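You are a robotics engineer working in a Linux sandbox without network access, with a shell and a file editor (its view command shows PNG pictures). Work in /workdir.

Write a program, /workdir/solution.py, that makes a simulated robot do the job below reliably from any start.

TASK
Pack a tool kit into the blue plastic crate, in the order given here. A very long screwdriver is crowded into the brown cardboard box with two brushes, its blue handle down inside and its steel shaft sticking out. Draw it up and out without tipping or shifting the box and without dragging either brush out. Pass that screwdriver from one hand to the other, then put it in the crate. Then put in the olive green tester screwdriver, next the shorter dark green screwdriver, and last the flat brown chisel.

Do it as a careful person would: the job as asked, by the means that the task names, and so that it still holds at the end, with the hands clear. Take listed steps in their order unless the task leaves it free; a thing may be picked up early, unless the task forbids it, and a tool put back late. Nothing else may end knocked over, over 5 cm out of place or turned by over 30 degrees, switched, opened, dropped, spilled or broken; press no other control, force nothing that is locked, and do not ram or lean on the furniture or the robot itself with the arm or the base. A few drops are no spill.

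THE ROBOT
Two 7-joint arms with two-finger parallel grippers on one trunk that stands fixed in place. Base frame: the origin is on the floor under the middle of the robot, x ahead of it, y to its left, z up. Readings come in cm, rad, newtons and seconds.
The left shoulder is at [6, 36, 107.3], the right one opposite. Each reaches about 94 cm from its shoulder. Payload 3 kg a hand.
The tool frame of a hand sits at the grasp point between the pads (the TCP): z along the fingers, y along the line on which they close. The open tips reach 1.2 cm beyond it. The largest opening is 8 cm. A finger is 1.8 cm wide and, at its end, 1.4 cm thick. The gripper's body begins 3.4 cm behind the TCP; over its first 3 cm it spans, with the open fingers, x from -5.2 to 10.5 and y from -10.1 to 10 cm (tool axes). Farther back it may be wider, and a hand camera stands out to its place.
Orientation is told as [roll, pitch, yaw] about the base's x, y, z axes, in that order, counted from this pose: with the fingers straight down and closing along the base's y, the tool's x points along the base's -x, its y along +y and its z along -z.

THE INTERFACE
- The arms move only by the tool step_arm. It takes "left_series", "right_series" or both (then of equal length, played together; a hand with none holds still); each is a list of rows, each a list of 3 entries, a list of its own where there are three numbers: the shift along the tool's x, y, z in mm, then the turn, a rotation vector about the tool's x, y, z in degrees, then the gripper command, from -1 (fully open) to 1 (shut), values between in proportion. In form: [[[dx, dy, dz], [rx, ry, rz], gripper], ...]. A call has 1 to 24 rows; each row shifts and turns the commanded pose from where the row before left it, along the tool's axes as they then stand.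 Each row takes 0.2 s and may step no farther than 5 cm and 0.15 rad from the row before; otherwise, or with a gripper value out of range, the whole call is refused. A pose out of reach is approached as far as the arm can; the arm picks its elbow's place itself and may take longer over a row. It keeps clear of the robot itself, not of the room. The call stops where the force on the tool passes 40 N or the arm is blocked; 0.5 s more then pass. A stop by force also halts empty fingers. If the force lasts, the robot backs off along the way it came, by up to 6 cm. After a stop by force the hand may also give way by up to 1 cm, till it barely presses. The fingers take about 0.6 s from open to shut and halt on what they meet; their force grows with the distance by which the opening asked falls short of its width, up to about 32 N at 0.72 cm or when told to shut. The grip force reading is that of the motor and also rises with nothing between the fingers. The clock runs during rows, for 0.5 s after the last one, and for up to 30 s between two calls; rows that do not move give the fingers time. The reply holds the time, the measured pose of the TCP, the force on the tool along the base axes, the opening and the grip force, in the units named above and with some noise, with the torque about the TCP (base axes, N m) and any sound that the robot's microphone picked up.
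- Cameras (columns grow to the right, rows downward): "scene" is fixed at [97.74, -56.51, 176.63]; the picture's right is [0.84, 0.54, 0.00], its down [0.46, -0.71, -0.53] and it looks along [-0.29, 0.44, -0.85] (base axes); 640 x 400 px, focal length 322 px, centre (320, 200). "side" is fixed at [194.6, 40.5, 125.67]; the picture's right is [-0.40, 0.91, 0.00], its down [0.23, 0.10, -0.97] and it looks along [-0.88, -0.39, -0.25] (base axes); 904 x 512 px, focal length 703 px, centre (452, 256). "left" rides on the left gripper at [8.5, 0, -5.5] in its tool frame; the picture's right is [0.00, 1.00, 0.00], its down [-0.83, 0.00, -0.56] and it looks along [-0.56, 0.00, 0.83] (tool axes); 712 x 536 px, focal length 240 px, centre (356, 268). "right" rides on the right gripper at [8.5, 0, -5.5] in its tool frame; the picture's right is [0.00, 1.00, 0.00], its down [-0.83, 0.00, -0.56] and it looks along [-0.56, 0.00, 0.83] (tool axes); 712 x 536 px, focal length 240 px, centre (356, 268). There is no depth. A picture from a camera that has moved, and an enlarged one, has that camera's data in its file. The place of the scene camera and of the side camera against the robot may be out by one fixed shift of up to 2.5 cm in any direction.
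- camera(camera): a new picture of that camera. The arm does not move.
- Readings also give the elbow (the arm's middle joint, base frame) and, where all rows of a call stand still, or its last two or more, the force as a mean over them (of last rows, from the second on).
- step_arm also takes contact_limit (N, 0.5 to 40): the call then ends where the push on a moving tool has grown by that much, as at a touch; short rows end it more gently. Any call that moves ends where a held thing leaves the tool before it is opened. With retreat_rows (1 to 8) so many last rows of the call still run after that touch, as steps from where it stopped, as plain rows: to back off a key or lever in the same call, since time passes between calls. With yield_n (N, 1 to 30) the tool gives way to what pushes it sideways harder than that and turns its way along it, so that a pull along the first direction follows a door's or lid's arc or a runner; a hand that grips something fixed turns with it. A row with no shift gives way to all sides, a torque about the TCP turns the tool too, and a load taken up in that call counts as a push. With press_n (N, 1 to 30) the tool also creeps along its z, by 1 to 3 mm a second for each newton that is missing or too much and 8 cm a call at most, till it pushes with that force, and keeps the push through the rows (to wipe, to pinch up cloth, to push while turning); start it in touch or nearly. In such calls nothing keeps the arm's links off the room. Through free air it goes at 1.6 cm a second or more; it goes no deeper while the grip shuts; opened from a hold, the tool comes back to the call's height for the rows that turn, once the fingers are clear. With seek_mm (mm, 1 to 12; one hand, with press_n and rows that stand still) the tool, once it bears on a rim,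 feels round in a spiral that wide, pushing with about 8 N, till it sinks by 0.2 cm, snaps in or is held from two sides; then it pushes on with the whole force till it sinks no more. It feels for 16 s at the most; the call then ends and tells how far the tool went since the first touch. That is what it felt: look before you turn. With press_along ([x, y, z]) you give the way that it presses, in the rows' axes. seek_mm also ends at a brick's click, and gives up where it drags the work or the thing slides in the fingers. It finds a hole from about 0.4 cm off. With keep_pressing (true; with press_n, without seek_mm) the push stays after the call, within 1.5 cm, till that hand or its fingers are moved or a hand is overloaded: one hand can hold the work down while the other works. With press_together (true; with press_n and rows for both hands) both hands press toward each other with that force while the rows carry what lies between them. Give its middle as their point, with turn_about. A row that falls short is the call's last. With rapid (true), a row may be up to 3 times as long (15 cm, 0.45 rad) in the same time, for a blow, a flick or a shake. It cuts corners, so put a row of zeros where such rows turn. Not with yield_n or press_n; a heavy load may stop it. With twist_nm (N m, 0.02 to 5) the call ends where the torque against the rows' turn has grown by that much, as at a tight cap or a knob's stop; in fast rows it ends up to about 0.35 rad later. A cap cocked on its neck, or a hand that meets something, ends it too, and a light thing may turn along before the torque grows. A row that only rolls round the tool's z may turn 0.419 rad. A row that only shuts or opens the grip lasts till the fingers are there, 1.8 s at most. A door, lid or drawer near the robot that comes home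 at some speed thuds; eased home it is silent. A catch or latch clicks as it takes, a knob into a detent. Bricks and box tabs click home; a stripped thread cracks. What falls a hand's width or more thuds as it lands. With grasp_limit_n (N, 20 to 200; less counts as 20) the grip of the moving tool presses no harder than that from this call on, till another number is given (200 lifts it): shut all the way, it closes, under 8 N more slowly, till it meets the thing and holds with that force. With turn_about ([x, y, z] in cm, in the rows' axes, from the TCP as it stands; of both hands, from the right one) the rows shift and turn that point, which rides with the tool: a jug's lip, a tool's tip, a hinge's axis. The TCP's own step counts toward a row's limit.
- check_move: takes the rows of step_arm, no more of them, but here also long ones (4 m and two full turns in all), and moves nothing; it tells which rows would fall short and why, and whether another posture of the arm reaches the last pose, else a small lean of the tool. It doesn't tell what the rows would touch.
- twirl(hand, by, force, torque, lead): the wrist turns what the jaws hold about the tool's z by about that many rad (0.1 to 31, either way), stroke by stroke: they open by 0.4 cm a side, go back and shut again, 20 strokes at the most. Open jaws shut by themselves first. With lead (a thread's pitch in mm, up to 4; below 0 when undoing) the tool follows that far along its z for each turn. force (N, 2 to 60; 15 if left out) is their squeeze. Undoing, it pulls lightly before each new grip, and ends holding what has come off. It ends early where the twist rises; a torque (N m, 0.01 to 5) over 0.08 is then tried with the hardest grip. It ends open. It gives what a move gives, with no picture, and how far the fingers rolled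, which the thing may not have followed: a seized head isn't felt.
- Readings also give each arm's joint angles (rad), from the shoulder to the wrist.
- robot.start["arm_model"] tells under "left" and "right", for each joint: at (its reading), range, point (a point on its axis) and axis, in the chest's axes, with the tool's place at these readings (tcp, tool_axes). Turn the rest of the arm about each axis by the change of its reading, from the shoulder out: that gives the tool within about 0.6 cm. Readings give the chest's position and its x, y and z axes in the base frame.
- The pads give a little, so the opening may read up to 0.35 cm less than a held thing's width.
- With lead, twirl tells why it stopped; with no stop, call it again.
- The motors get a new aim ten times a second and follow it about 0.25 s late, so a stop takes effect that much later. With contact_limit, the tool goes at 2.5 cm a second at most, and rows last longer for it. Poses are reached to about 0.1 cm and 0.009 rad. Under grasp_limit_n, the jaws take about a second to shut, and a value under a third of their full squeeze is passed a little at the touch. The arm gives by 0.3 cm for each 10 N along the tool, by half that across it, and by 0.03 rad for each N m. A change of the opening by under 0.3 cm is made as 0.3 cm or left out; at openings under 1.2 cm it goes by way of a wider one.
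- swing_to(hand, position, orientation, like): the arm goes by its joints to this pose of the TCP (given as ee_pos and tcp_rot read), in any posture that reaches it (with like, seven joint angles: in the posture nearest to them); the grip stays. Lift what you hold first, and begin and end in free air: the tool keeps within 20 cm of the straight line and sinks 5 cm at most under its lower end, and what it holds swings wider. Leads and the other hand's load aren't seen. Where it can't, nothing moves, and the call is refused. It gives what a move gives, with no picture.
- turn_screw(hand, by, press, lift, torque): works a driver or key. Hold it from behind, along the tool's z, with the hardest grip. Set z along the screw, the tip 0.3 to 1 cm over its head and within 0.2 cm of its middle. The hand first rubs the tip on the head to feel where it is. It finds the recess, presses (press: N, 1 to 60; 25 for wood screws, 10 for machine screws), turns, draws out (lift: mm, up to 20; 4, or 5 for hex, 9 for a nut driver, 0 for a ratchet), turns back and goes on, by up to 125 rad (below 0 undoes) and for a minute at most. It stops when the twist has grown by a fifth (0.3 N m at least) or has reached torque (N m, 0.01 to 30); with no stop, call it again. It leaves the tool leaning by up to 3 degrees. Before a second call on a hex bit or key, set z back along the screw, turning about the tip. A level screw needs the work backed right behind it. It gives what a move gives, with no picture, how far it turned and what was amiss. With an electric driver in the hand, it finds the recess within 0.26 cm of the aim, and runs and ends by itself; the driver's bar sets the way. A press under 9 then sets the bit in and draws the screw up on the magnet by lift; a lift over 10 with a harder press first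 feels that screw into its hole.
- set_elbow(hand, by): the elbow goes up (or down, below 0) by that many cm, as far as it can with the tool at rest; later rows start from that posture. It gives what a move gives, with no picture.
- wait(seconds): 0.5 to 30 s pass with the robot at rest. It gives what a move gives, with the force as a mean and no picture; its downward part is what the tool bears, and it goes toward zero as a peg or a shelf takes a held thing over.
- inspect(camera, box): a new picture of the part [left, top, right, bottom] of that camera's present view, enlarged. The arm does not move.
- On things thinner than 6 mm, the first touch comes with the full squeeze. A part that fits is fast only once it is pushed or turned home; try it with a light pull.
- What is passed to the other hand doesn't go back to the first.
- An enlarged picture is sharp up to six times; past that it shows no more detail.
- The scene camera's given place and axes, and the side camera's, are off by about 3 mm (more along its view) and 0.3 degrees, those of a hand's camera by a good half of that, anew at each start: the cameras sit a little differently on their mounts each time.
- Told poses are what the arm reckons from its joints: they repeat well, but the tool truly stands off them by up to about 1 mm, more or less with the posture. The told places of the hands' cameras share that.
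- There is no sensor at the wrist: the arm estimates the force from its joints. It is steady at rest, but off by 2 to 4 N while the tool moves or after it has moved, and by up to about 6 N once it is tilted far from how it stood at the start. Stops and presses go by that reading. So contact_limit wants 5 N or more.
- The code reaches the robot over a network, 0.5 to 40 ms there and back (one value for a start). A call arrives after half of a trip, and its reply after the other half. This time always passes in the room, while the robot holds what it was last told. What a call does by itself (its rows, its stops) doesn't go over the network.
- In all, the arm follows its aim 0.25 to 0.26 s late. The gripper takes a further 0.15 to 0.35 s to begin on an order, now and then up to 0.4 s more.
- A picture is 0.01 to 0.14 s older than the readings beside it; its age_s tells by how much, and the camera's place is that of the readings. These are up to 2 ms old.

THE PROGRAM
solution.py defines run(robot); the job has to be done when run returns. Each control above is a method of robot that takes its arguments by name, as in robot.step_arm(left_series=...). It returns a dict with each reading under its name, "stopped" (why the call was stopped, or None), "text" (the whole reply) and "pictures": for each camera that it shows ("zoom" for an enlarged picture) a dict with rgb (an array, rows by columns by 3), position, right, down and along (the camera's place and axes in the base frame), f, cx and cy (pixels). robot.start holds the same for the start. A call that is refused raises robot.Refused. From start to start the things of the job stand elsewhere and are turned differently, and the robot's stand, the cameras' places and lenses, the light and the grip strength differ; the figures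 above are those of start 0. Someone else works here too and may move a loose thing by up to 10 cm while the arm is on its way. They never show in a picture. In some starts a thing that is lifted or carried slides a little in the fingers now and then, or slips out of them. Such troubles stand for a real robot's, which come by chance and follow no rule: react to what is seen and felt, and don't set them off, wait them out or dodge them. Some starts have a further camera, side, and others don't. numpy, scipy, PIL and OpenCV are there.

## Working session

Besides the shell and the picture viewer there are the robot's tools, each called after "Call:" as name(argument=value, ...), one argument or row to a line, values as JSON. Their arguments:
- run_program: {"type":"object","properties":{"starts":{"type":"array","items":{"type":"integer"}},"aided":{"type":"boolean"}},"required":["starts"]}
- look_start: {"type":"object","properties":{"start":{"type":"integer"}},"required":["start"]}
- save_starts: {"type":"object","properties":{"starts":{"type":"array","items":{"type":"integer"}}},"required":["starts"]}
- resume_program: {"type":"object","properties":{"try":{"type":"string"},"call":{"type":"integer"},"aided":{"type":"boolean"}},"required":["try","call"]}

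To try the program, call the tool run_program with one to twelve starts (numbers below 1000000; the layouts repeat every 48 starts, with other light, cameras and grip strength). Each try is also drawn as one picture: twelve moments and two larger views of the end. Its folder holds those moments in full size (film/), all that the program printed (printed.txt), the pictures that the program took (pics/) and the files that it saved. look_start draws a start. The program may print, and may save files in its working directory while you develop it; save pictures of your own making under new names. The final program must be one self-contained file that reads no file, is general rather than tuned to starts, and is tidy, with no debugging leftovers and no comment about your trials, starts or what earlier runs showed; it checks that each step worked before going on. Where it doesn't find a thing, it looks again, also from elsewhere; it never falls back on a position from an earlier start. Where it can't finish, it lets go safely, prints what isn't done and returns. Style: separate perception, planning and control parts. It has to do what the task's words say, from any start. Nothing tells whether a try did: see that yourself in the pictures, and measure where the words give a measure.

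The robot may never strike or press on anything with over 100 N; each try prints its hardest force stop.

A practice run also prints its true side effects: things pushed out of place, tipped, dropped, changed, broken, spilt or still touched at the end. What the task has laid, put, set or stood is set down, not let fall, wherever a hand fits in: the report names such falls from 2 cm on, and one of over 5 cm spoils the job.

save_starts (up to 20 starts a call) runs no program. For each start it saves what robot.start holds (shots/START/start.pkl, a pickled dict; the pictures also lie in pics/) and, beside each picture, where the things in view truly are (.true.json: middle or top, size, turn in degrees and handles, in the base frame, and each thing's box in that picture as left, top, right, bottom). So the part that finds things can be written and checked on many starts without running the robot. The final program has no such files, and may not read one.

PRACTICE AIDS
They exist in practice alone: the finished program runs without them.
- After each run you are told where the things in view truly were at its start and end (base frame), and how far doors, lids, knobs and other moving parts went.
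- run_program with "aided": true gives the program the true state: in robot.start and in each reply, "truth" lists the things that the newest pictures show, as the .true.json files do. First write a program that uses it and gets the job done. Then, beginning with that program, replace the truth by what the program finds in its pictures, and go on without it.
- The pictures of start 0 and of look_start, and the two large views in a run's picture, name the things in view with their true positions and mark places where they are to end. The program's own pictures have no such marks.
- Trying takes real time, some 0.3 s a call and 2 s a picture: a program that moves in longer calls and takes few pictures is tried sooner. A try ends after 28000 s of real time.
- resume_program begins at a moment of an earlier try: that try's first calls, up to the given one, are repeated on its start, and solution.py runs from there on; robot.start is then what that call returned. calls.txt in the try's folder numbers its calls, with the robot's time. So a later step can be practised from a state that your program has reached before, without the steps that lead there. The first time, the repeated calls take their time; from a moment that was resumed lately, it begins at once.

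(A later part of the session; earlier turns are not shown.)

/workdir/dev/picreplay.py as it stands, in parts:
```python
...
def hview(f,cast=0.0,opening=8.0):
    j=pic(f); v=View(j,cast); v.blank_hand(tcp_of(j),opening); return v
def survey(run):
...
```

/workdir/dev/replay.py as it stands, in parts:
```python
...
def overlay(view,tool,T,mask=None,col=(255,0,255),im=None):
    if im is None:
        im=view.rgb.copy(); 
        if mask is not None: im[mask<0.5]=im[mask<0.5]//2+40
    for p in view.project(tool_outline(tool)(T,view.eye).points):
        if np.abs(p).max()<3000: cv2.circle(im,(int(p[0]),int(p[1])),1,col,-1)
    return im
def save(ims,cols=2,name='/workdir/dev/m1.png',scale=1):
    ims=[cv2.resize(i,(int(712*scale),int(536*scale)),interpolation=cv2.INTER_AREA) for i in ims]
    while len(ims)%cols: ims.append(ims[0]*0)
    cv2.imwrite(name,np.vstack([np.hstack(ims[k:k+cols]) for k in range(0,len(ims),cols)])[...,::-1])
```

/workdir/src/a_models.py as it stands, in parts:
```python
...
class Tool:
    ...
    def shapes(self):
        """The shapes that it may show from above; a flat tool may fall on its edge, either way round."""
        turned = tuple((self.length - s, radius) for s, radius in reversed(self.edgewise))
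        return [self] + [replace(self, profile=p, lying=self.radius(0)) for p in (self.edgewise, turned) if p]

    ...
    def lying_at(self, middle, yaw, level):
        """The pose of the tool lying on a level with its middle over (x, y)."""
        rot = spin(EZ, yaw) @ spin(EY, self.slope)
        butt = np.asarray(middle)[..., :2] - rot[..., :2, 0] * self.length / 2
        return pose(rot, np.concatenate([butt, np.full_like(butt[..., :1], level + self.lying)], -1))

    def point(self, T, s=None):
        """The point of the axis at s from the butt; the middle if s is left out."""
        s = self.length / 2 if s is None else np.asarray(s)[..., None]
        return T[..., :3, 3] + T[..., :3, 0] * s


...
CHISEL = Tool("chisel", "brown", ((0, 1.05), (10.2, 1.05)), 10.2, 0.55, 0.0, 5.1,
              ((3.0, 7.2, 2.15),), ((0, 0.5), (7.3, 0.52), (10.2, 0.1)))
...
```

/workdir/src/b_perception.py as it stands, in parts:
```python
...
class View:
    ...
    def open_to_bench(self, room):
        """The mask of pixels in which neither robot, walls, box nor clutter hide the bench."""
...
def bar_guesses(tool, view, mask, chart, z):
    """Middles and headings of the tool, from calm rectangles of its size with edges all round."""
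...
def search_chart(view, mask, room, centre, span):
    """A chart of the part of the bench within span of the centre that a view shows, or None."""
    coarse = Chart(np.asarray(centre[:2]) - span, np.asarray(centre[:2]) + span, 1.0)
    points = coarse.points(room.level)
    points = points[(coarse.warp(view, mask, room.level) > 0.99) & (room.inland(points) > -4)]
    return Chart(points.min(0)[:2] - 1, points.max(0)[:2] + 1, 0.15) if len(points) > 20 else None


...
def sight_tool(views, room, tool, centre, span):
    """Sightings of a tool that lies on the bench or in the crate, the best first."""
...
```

```bash
cd /workdir && cat > /tmp/z2.py <<'EOF'
from picreplay import *
import pickle
casts,views,pts,room=survey('048_start1051')
pickle.dump((casts,room),open('/workdir/dev/r1051.pkl','wb'))
d='/workdir/runs/048_start1051/pics/'
T=CHISEL.lying_at(np.array([56.2,-28.7]),np.radians(91),room.level)
ims=[]
for n in ('335_zoom','242_left','206_zoom','202_left'):
    v=hview(d+n+'.png',casts['left'],8.0 if 'zoom' in n else 4.8); m=v.open_to_bench(room)
    ss=sight_tool([v],room,CHISEL,CHISEL.point(T),28)
    im=overlay(v,CHISEL,ss[0].pose,m)
    ch=search_chart(v,m,room,CHISEL.point(T),28); E=CHISEL.shapes()[1]
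    for mid,yaw in bar_guesses(E,v,m,ch,room.level+2.1): overlay(v,E,E.lying_at(mid,yaw,room.level),None,(0,255,0),im)
    ims.append(im)
save(ims,2,scale=0.9)
EOF
dev/py /tmp/z2.py; cat /tmp/s0_old.txt
```

```text
037_start210 8 chisel FALSE [(array([87.4 , 30.41]), 0.36), (array([95.76, 21.17]), 0.0)] ([85.3, 29.4, 76.7], -150.0, 1)
```

View /workdir/dev/m1.png

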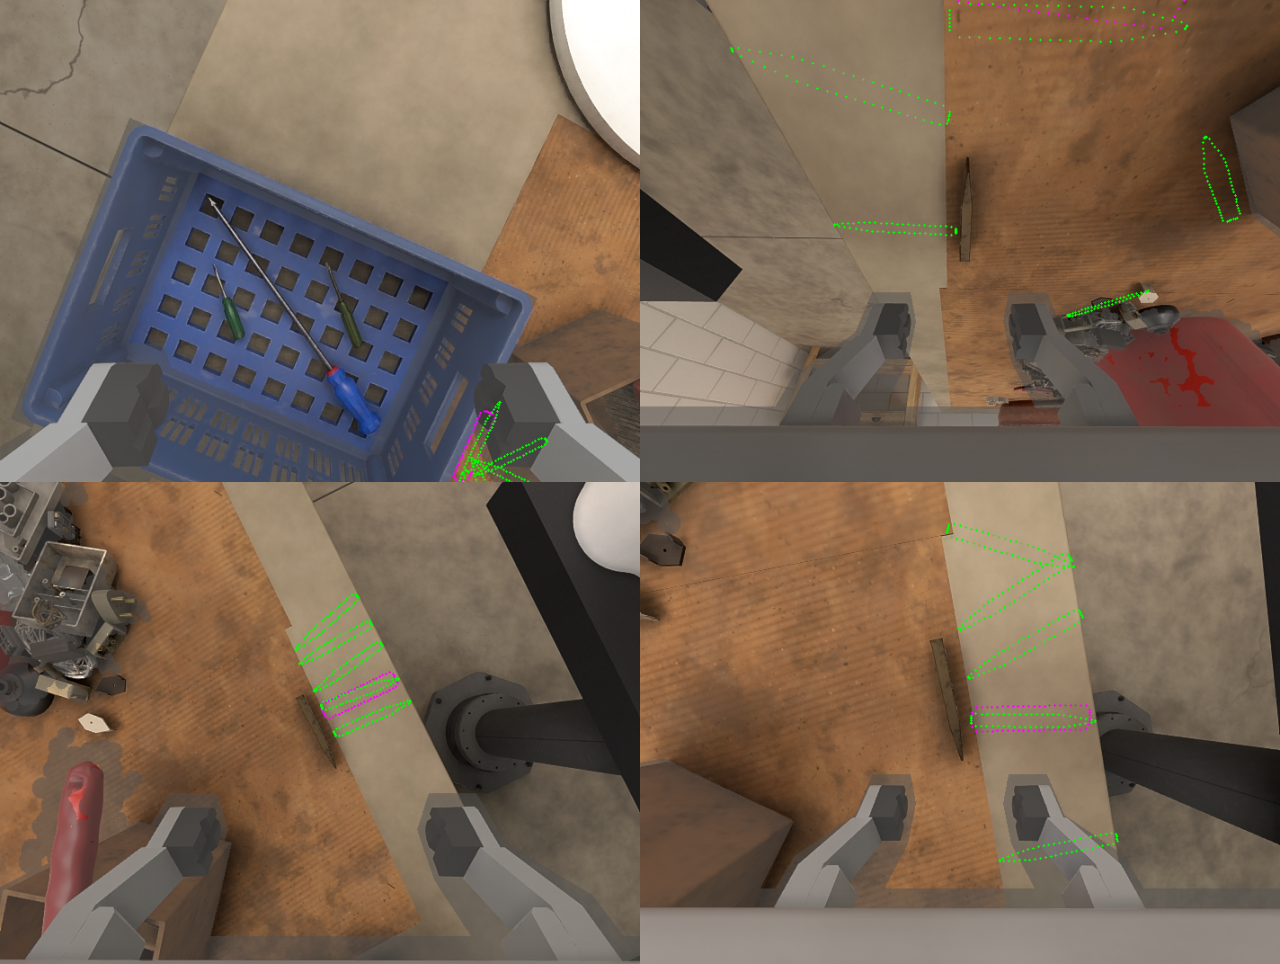

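```bash
cd /workdir; wc -l src/*.py; ls dev runs | head -150; cat /tmp/s0_old.txt | tail -20
```

```text
   456 src/a_models.py
   713 src/b_perception.py
   601 src/c_planning.py
   171 src/d_control.py
   504 src/e_job.py
  2445 total
dev:
arm0.py
base.py
boxtruth.pkl
build.py
cloud.py
cloud150.pkl
cloud162.pkl
cloud164.pkl
cloud170.pkl
cloud180.pkl
cloud181.pkl
core.py
crops.py
data.py
draw.py
ed.py
fake.py
fk.sh
m1.png
mont.py
picreplay.py
postures.pkl
prof.py
py
r1051.pkl
replay.py
room150.pkl
room162.pkl
room164.pkl
room170.pkl
room180.pkl
room181.pkl
show.py
solution_038.py
solution_048.py
st.py
t_31.py
t_34.py
t_35.py
t_43.py
t_again.py
t_along.py
t_box.py
t_c.py
t_ch.py
t_col.py
t_dbg.py
t_edge.py
t_flip.py
t_held.py
t_last.py
t_n.py
t_perc.py
t_plan.py
t_post.py
t_press.py
t_r.py
t_r2.py
t_r3.py
t_route.py
t_scene.py
t_scene0.py
t_sight.py
t_st.py
t_stand.py
t_tint.py
t_tint2.py
tab.py
x_elbow.py
x_force.py
x_hold.py
x_inbox.py
x_log.py
x_only.py
x_resurvey.py
x_settle.py
x_trace.py
x_untangle.py

runs:
002_start1
005_start0
006_start0
007_start100
007_start102
007_start114
007_start116
007_start118
007_start122
007_start123
007_start130
007_start132
007_start133
007_start140
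007_start99
008_start150
008_start162
008_start164
008_start170
008_start180
008_start181
009_start11
010_start11
010_start14
011_start1
011_start10
011_start12
011_start13
011_start4
011_start9
012_start13
013_start0
013_start12
013_start18
013_start2
013_start20
013_start22
013_start27
013_start3
013_start36
013_start4
013_start5
013_start6
014_start12
014_start4
015_start4
016_start4
017_start48
017_start50
017_start51
017_start53
017_start54
017_start66
017_start68
017_start70
017_start75
017_start79
017_start84
017_start85
018_start54
019_start84
020_start51
021_start84
022_start84
023_start84
024_start84
025_start84
026_start51
027_start84
037_start210 8 chisel FALSE [(array([87.4 , 30.41]), 0.36), (array([95.76, 21.17]), 0.0)] ([85.3, 29.4, 76.7], -150.0, 1)
```

```bash
cd /workdir; cat src/a_models.py
```

```text
"""Packs a tool kit into the blue crate with two arms.

Parts: geometry and models, perception, planning, control, and the job itself.
Lengths are in cm, angles in rad, poses are 4x4 matrices in the base frame.
"""
import itertools
from collections import Counter, defaultdict
from contextlib import suppress
from dataclasses import astuple, dataclass, replace

import cv2
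import numpy as np
from scipy import ndimage, spatial
from scipy.sparse import csgraph
from scipy.spatial.transform import Rotation

# =============================================================================
# Geometry and models
# =============================================================================

EX, EY, EZ = np.eye(3)
FINGERS_DOWN = np.diag([-1.0, 1.0, -1.0])
OTHER = {"left": "right", "right": "left"}
SIDE = {"left": 1.0, "right": -1.0}

CRATE_SIZE = np.array([40.0, 30.0, 17.0])
CRATE_WALL = 1.9
CRATE_FLOOR = 1.2
BOX_SIZE = np.array([17.0, 13.0, 15.0])
BOX_WALL = 0.5

FULL_OPENING = 8.0
TIP_REACH = 1.2
PAD_HALF_WIDTH = 0.9
PAD_THICKNESS = 1.4
CAMERA_PLACE = np.array([8.5, 0.0, -5.5])
CAMERA_AIM = np.array([-0.56, 0.0, 0.83])


class Setback(Exception):
    """A step did not work; the job may look again and retry it."""


class Halt(Exception):
    """The job cannot go on."""


def dot(a, b):
    return np.einsum("...k,...k->...", a, b)[..., None]


def unit(v):
    return v / np.maximum(np.sqrt(dot(v, v)), 1e-9)


def wrap(angle):
    return (angle + np.pi) % (2 * np.pi) - np.pi


def spin(axis, angle=1.0):
    """Rotation matrices about an axis, or from rotation vectors."""
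    vec = np.asarray(axis, float) * np.asarray(angle, float)[..., None]
    return Rotation.from_rotvec(vec.reshape(-1, 3)).as_matrix().reshape(vec.shape + (3,))


def pose(rot=np.eye(3), pos=(0.0, 0.0, 0.0)):
    rot, pos = np.asarray(rot, float), np.asarray(pos, float)
    out = np.zeros(np.broadcast_shapes(rot.shape[:-2], pos.shape[:-1]) + (4, 4))
    out[..., :3, :3], out[..., :3, 3], out[..., 3, 3] = rot, pos, 1.0
    return out


def shifted(T, by):
    return pose(T[..., :3, :3], T[..., :3, 3] + by)


def inverse(T):
    return np.linalg.inv(T)


def carry(T, points):
    """Points (m, 3) of the frame(s) T, told in the outer frame."""
    return points @ np.swapaxes(T[..., :3, :3], -1, -2) + T[..., None, :3, 3]


def heading(T):
    return np.arctan2(T[..., 1, 0], T[..., 0, 0])


def gap(A, B):
    """Distance and angle between two poses."""
    turn = Rotation.from_matrix(A[:3, :3].T @ B[:3, :3]).magnitude()
    return np.linalg.norm(A[:3, 3] - B[:3, 3]), turn


def hand_pose(pos, yaw=0.0, pitch=0.0):
    return pose(spin(EZ, yaw) @ spin(EY, pitch) @ FINGERS_DOWN, pos)


def coordinates(T):
    """A hand's pose as position, tilt (two numbers) and yaw; paths are straight in these."""
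    tilt = unit(np.cross(-EZ, T[:3, 2])) * np.arccos(np.clip(-T[2, 2], -1, 1))
    return np.r_[T[:3, 3], tilt[:2], heading(spin(-tilt) @ T[:3, :3] @ FINGERS_DOWN)]


def from_coordinates(c):
    return pose(spin(c[..., [3, 4, 5]] * (1, 1, 0)) @ spin(EZ, c[..., 5]) @ FINGERS_DOWN, c[..., :3])


def leg_size(a, b):
    """The distance and, at most, the angle between two sets of coordinates."""
    step = b - a
    turn = np.linalg.norm(step[..., 3:5], axis=-1) + np.abs(step[..., 5])
    return np.stack([np.linalg.norm(step[..., :3], axis=-1), turn], -1)


def combinations(*axes):
    """Every combination of the values, as one flat array for each axis."""
    return [g.ravel() for g in np.meshgrid(*axes, indexing="ij")]


def corners(low, high):
    return np.array(list(itertools.product(*zip(low, high))), float)


def chain(a, b, radius, step=None):
    """Balls (x, y, z, radius) that fill a rod from a to b."""
    a, b = np.asarray(a, float), np.asarray(b, float)
    count = int(np.ceil(np.linalg.norm(b - a) / (step or max(radius, 0.8)))) + 1
    return np.c_[np.linspace(a, b, count), np.full(count, radius)]


def finger_balls():
    """The shut fingers, in the tool frame."""
    balls = []
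    for side, x in itertools.product((-1, 1), (-0.3, 0.3)):
        balls.append(chain((x, side * 0.7, 0.5), (x, side * 0.7, -0.6), 0.7, 1.1))
        balls.append(chain((x, side * 1.4, -1.5), (x, side * 1.9, -3.0), 0.8, 1.6))
    return np.vstack(balls)


def palm_balls():
    """The gripper's body, its camera and the flange, in the tool frame."""
    balls = [chain((0, -8, z), (0, 8, z), 2.3) for z in (-5.8, -8.2, -10.6)]
    balls += [chain((0, -4, z), (0, 4, z), 3.1) for z in (-6.7, -9.0)]
    for x in (-1.0, 1.0):
        balls.append(chain((x, -9, -4.6), (x, 9, -4.6), 1.2, 1.5))
        for y in (-1.0, 1.0):
            balls.append(chain((x, 9.1 * y, -6.0), (x, 9.1 * y, -11.7), 1.2, 1.5))
        balls.append(chain((-4.2, x, -5.3), (-4.2, x, -7.6), 1.05))
    balls.append(chain((8.7, 0, -5.8), (8.8, 0, -6.4), 2.0))
    balls.append(chain((7.0, 0, -7.2), (3.0, 0, -9.2), 0.9, 1.5))
    balls.append(chain((0, -6.8, -13), (0, 6.8, -13), 2.7))
    balls.append(chain((0, 0, -13.2), (0, 0, -24), 4.7, 2.7))
    return np.vstack(balls)


FINGERS = len(finger_balls())
HAND = np.vstack([finger_balls(), palm_balls()])


def hand_balls(opening):
    """The fingers, then the palm, in the tool frame."""
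    spread = np.zeros(HAND.shape)
    spread[:FINGERS, 1] = np.sign(HAND[:FINGERS, 1]) / 2
    return HAND + spread * np.asarray(opening)[..., None, None]


def place_balls(T, balls):
    """Balls (m, 4) of the frame(s) T, told in the outer frame."""
    mapping = np.zeros(T.shape[:-2] + (5, 4))
    mapping[..., [0, 1, 2, 4], :3], mapping[..., 3, 3] = np.swapaxes(T[..., :3, :], -1, -2), 1.0
    return np.concatenate([balls, np.ones_like(balls[..., :1])], -1) @ mapping


def fingertip_depth(rot, opening):
    """How far the fingertips reach below the TCP when the hand is turned by rot."""
    x, y, z = np.moveaxis(rot[..., 2, :], -1, 0)
    return PAD_HALF_WIDTH * np.abs(x) + (opening / 2 + PAD_THICKNESS) * np.abs(y) - TIP_REACH * z


class Arm:
    """The posture that an arm takes, with its elbow up, for poses of its hand."""
    FOLDED = 34.0
    ELBOW = -4

    def __init__(self, hand, model, chest):
        points = carry(chest, np.array(model["point"]))
        axes = np.array(model["axis"]) @ chest[:3, :3].T
        tcp = chest @ pose(np.array(model["tool_axes"]).T, model["tcp"])
        self.inward = SIDE[hand]
        self.shoulder, elbow, wrist = points[[1, 3, 4]]
        self.upper, self.fore = np.linalg.norm([elbow - self.shoulder, wrist - elbow], axis=1)
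        self.crank = np.arccos(abs(unit(wrist - elbow) @ axes[4]))
        x, y, z = (wrist - tcp[:3, 3]) @ tcp[:3, :3]
        self.back, self.aside = -z, np.hypot(x, y)
        low, high = model["range"][6]
        way = np.sign(axes[6] @ tcp[:3, 2])
        self.roll_middle = np.arctan2(y, x) - way * ((low + high) / 2 - model["at"][6])
        self.roll_range = (high - low) / 2

    def posture(self, T):
        """The balls of the arm, and how far it is from the limits of reach, roll and wrist (cm)."""
        z = T[..., :3, 2]
        neck = T[..., :3, 3] - z * self.back
        forearm = line = unit(neck - self.shoulder)
        flex = np.inf
        for _ in range(4):
            lead = forearm + 0.1 * line
            offset = unit(z * dot(lead, z) - lead)
            wrist = neck + offset * self.aside
            span = np.linalg.norm(wrist - self.shoulder, axis=-1, keepdims=True)
            line = (wrist - self.shoulder) / span
            up = unit(EZ - line * line[..., 2:])
            bend = np.arccos(np.clip((self.fore ** 2 + span ** 2 - self.upper ** 2) / (2 * self.fore * span), -1, 1))
            forearm = line * np.cos(bend + self.crank) - up * np.sin(bend + self.crank)
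            flex = np.minimum(flex, dot(np.cross(z, forearm), np.cross(line, up)))
        elbow = wrist - self.fore * (line * np.cos(bend) - up * np.sin(bend))
        hinge = np.cross(offset, z)
        bulge = hinge * self.inward
        roll = np.arctan2(dot(offset, T[..., :3, 1]), dot(offset, T[..., :3, 0]))
        limits = np.concatenate([np.minimum(2 * (self.upper + self.fore - span), (span - self.FOLDED) / 4),
                                 10 * (self.roll_range - np.abs(wrap(roll - self.roll_middle))) - 1.5,
                                 10 * flex - 2.3], -1)
        rods = ((neck, wrist, 4.8, 4), (wrist - bulge * 0.8, wrist + bulge * 8, 4.9, 5),
                (wrist + bulge * 8 - forearm * 4, wrist + bulge * 5 - forearm * 18, 4.7, 4),
                (wrist - forearm * 20, wrist - forearm * 34, 6.2, 4), (elbow, self.shoulder, 9.0, 4))
        centres = np.concatenate([np.linspace(a, np.broadcast_to(b, a.shape), n, axis=-2) for a, b, _, n in rods], -2)
        radii = np.concatenate([np.full(n, radius) for _, _, radius, n in rods])
        return np.concatenate([centres, np.broadcast_to(radii[:, None], centres.shape[:-1] + (1,))], -1), limits

    def body(self, T, opening=FULL_OPENING):
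        """The balls of the hand and the arm."""
        return np.concatenate([place_balls(T, hand_balls(opening)), self.posture(T)[0]], -2)


@dataclass(frozen=True)
class Tool:
    """A tool of the kit. Its frame sits on its axis at the butt, x toward the tip."""
    name: str
    colour: str
    profile: tuple      # (distance from the butt, half width)
    handle: float       # length of the coloured part
    lying: float        # height of the butt's axis when the tool lies
    slope: float        # dip of the axis toward the tip when it lies
    balance: float      # distance of the centre of mass from the butt
    grips: tuple        # stretches (from, to, width) at which it may be held
    edgewise: tuple = ()    # the profile that a flat tool shows when it stands on its edge

    @property
    def flat(self):
        return bool(self.edgewise)

    @property
    def length(self):
        return self.profile[-1][0]

    def shapes(self):
        """The shapes that it may show from above; a flat tool may fall on its edge, either way round."""
        turned = tuple((self.length - s, radius) for s, radius in reversed(self.edgewise))
        return [self] + [replace(self, profile=p, lying=self.radius(0)) for p in (self.edgewise, turned) if p]

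    def radius(self, s):
        return np.interp(s, *zip(*self.profile))

    def grip_near(self, s):
        """The nearest place to s at which the tool may be held, and its width there."""
        start, end, width = np.array(self.grips).T
        stretch = np.searchsorted((end[:-1] + start[1:]) / 2, s)
        return np.clip(s, start[stretch], end[stretch]), width[stretch]

    def imbalance(self, s):
        """A cost for holding the tool at s; far from its centre of mass it sags between the fingers."""
        lever = np.abs(s - self.balance)
        return 4 * (lever / self.length) ** 2 + (lever / 9) ** 4

    def pushed(self, T, point, push):
        """The pose of the lying tool once a point of it has been pushed; it pivots where it rubs most."""
        arm = point - self.point(T, 0.7 * self.balance)
        turn = np.cross(arm, push)[..., 2] / ((0.42 * self.handle) ** 2 + dot(arm, arm)[..., 0])
        return pose(spin(EZ, np.arctan(turn)), point + push) @ pose(T[:3, :3], T[:3, 3] - point)

    def distance(self, T, points):
        """Signed distance of points to the tool at the pose T."""
        x, y, z = local_axes(points, T)
        s = np.clip(x, 0, self.length)
        return np.sqrt((x - s) ** 2 + y * y + z * z) - self.radius(s)

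    def balls(self):
        s = np.linspace(0, self.length, int(self.length / 0.9))
        r = np.full_like(s, self.lying) if self.flat else self.radius(s)
        s = np.clip(s, r, self.length - r)
        offsets = (-1, 1) if self.flat else (0,)
        return np.vstack([np.c_[s, k * (self.radius(s) - r), 0 * s, r] for k in offsets])

    def lying_at(self, middle, yaw, level):
        """The pose of the tool lying on a level with its middle over (x, y)."""
        rot = spin(EZ, yaw) @ spin(EY, self.slope)
        butt = np.asarray(middle)[..., :2] - rot[..., :2, 0] * self.length / 2
        return pose(rot, np.concatenate([butt, np.full_like(butt[..., :1], level + self.lying)], -1))

    def point(self, T, s=None):
        """The point of the axis at s from the butt; the middle if s is left out."""
        s = self.length / 2 if s is None else np.asarray(s)[..., None]
        return T[..., :3, 3] + T[..., :3, 0] * s


LONG = Tool("long screwdriver", "blue",
            ((0, 1.05), (0.5, 1.52), (1.3, 1.52), (2.0, 1.15), (6.8, 1.55), (7.9, 1.05),
             (8.9, 1.2), (9.4, 0.95), (9.8, 0.7), (9.9, 0.33), (36.8, 0.33)),
            9.4, 1.65, 0.035, 11.0, ((2.4, 5.9, 2.9), (12.0, 28.0, 0.65)))
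TESTER = Tool("tester screwdriver", "olive",
              ((0, 0.42), (0.3, 0.68), (4.6, 0.7), (5.2, 0.46), (5.9, 0.56), (6.4, 0.3),
               (6.5, 0.18), (11.8, 0.18)), 6.4, 0.71, 0.0, 4.0, ((1.5, 4.2, 1.35),))
SHORT = Tool("short screwdriver", "green",
             ((0, 0.45), (0.3, 0.72), (4.0, 0.76), (4.6, 0.5), (5.2, 0.62), (5.6, 0.35),
              (5.7, 0.17), (10.2, 0.17)), 5.6, 0.76, 0.0, 3.3, ((1.4, 3.6, 1.45),))
CHISEL = Tool("chisel", "brown", ((0, 1.05), (10.2, 1.05)), 10.2, 0.55, 0.0, 5.1,
              ((3.0, 7.2, 2.15),), ((0, 0.5), (7.3, 0.52), (10.2, 0.1)))
KIT = (LONG, TESTER, SHORT, CHISEL)


@dataclass
class Hold:
    """A tool in a hand; grip is the tool's pose in the hand's frame."""
    hand: str
    tool: Tool
    grip: np.ndarray

    @property
    def place(self):
        """How far from the butt the fingers hold the tool."""
        return -dot(self.grip[..., :3, 3], self.grip[..., :3, 0])[..., 0]

    @property
    def width(self):
        return self.tool.grip_near(self.place)[1]

    @property
    def least_width(self):
        """The width between the fingers if a flat tool stood on its edge."""
        return min(self.width, 2 * self.tool.lying)

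    @property
    def lever(self):
        """How far the tool's farther end is from the fingers."""
        return np.maximum(self.place, self.tool.length - self.place)

    def balls(self, tcp, swing=0.0):
        """The tool's balls, swollen by what a swing about the fingers would sweep."""
        balls = place_balls(tcp @ self.grip, self.tool.balls())
        if swing:
            balls[..., 3] += swing * np.linalg.norm(balls[..., :3] - tcp[..., None, :3, 3], axis=-1)
        return balls

    def ends(self):
        return self.tool.point(self.grip, [0, self.tool.length])


def local_axes(points, T):
    """The x, y and z of points in the frame T."""
    local = T[:3, :3].T @ points.reshape(-1, 3).T - (T[:3, 3] @ T[:3, :3])[:, None]
    return local.astype(np.float32).reshape((3,) + points.shape[:-1])


def corner_distance(a, b):
    """Signed distance to the region in which two signed distances are both negative."""
    return np.sqrt(np.maximum(a, 0) ** 2 + np.maximum(b, 0) ** 2) + np.minimum(np.maximum(a, b), 0)


def block_distance(points, T, size, wall=np.inf):
    """Signed distance to a block that stands on the origin of T, or to its four walls."""
    x, y, z = local_axes(points, T)
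    x, y = np.abs(x) - float(size[0] / 2), np.abs(y) - float(size[1] / 2)
    return corner_distance(np.maximum(corner_distance(x, y), -np.maximum(x, y) - wall), z - float(size[2]))


def within(points, T, size, margin=0.0):
    """Whether points lie over the footprint of a block."""
    x, y, _ = local_axes(points, T)
    return (np.abs(x) < size[0] / 2 + margin) & (np.abs(y) < size[1] / 2 + margin)


class Room:
    """What is known of the bench and of the things on it."""
    CELL = 0.6

    def __init__(self, level, outline, crate, box, clutter):
        self.level, self.outline, self.crate, self.box = level, outline, crate, box
        self.tools = {}
        self.origin = np.array([*outline.min(0) - 5, level])
        self.set_clutter(clutter)

    def set_clutter(self, points):
        """Enters the points that fill all other things, and works out the distances to them."""
        shape = np.ceil(np.array([*np.ptp(self.outline, axis=0) + 10, 50]) / self.CELL).astype(int)
        free = np.ones(shape, bool)
        cells = np.round((points - self.origin) / self.CELL).astype(int)
        free[tuple(cells[((cells > 0) & (cells < shape - 1)).all(1)].T)] = False
        self.clutter, self.field = points, np.full(shape, 99, np.float32)
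        if not free.all():
            self.field[:] = ndimage.distance_transform_edt(free, self.CELL)

    def clutter_distance(self, points):
        cells = (local_axes(points, pose(pos=self.origin)) / self.CELL + 0.5).astype(int)
        return self.field.take(np.ravel_multi_index(cells, self.field.shape, mode="clip"))

    def distance(self, points):
        """Distance to the crate's walls, the box and the clutter."""
        out = np.minimum(self.clutter_distance(points), block_distance(points, self.crate, CRATE_SIZE, CRATE_WALL))
        if self.box is not None:
            out = np.minimum(out, block_distance(points, self.box, BOX_SIZE))
        return out

    def over_box(self, points, margin=0.0):
        return self.box is not None and within(points, self.box, BOX_SIZE, margin)

    def box_contents(self):
        """Points of the things that stick out of the box."""
        return self.clutter[self.over_box(self.clutter, 8) & (self.clutter[:, 2] > self.level + BOX_SIZE[2])]

    def relevel(self, by):
        """Raises the bench with all that is on it."""
        self.level += by
        self.origin[2] += by
        for T in (self.crate, self.box, *self.tools.values()):
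            if T is not None:
                T[2, 3] += by

    def move_crate(self, T):
        """Puts the crate at a new pose, with the tools that are in it."""
        for tool, lying in self.tools.items():
            if self.in_crate(tool.point(lying)):
                self.tools[tool] = T @ inverse(self.crate) @ lying
        self.crate = T

    def tool_distance(self, points, but):
        """Distance to the tools that lie about, all but one."""
        out = np.full(points.shape[:-1], 99.0)
        for tool, T in self.tools.items():
            if tool is not but:
                out = np.minimum(out, tool.distance(T, points))
        return out

    def in_crate(self, points):
        return within(points, self.crate, CRATE_SIZE, -CRATE_WALL / 2)

    def floor(self, points):
        """Height of the surface under the points."""
        return self.level + CRATE_FLOOR * self.in_crate(points)

    def inland(self, points):
        """How far the points lie inside the bench's edge."""
        edges = unit(np.roll(self.outline, -1, 0) - self.outline)
        normals = np.c_[-edges[:, 1], edges[:, 0]]
        return (points[..., :2] @ normals.T - (self.outline * normals).sum(1)).min(-1)
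```

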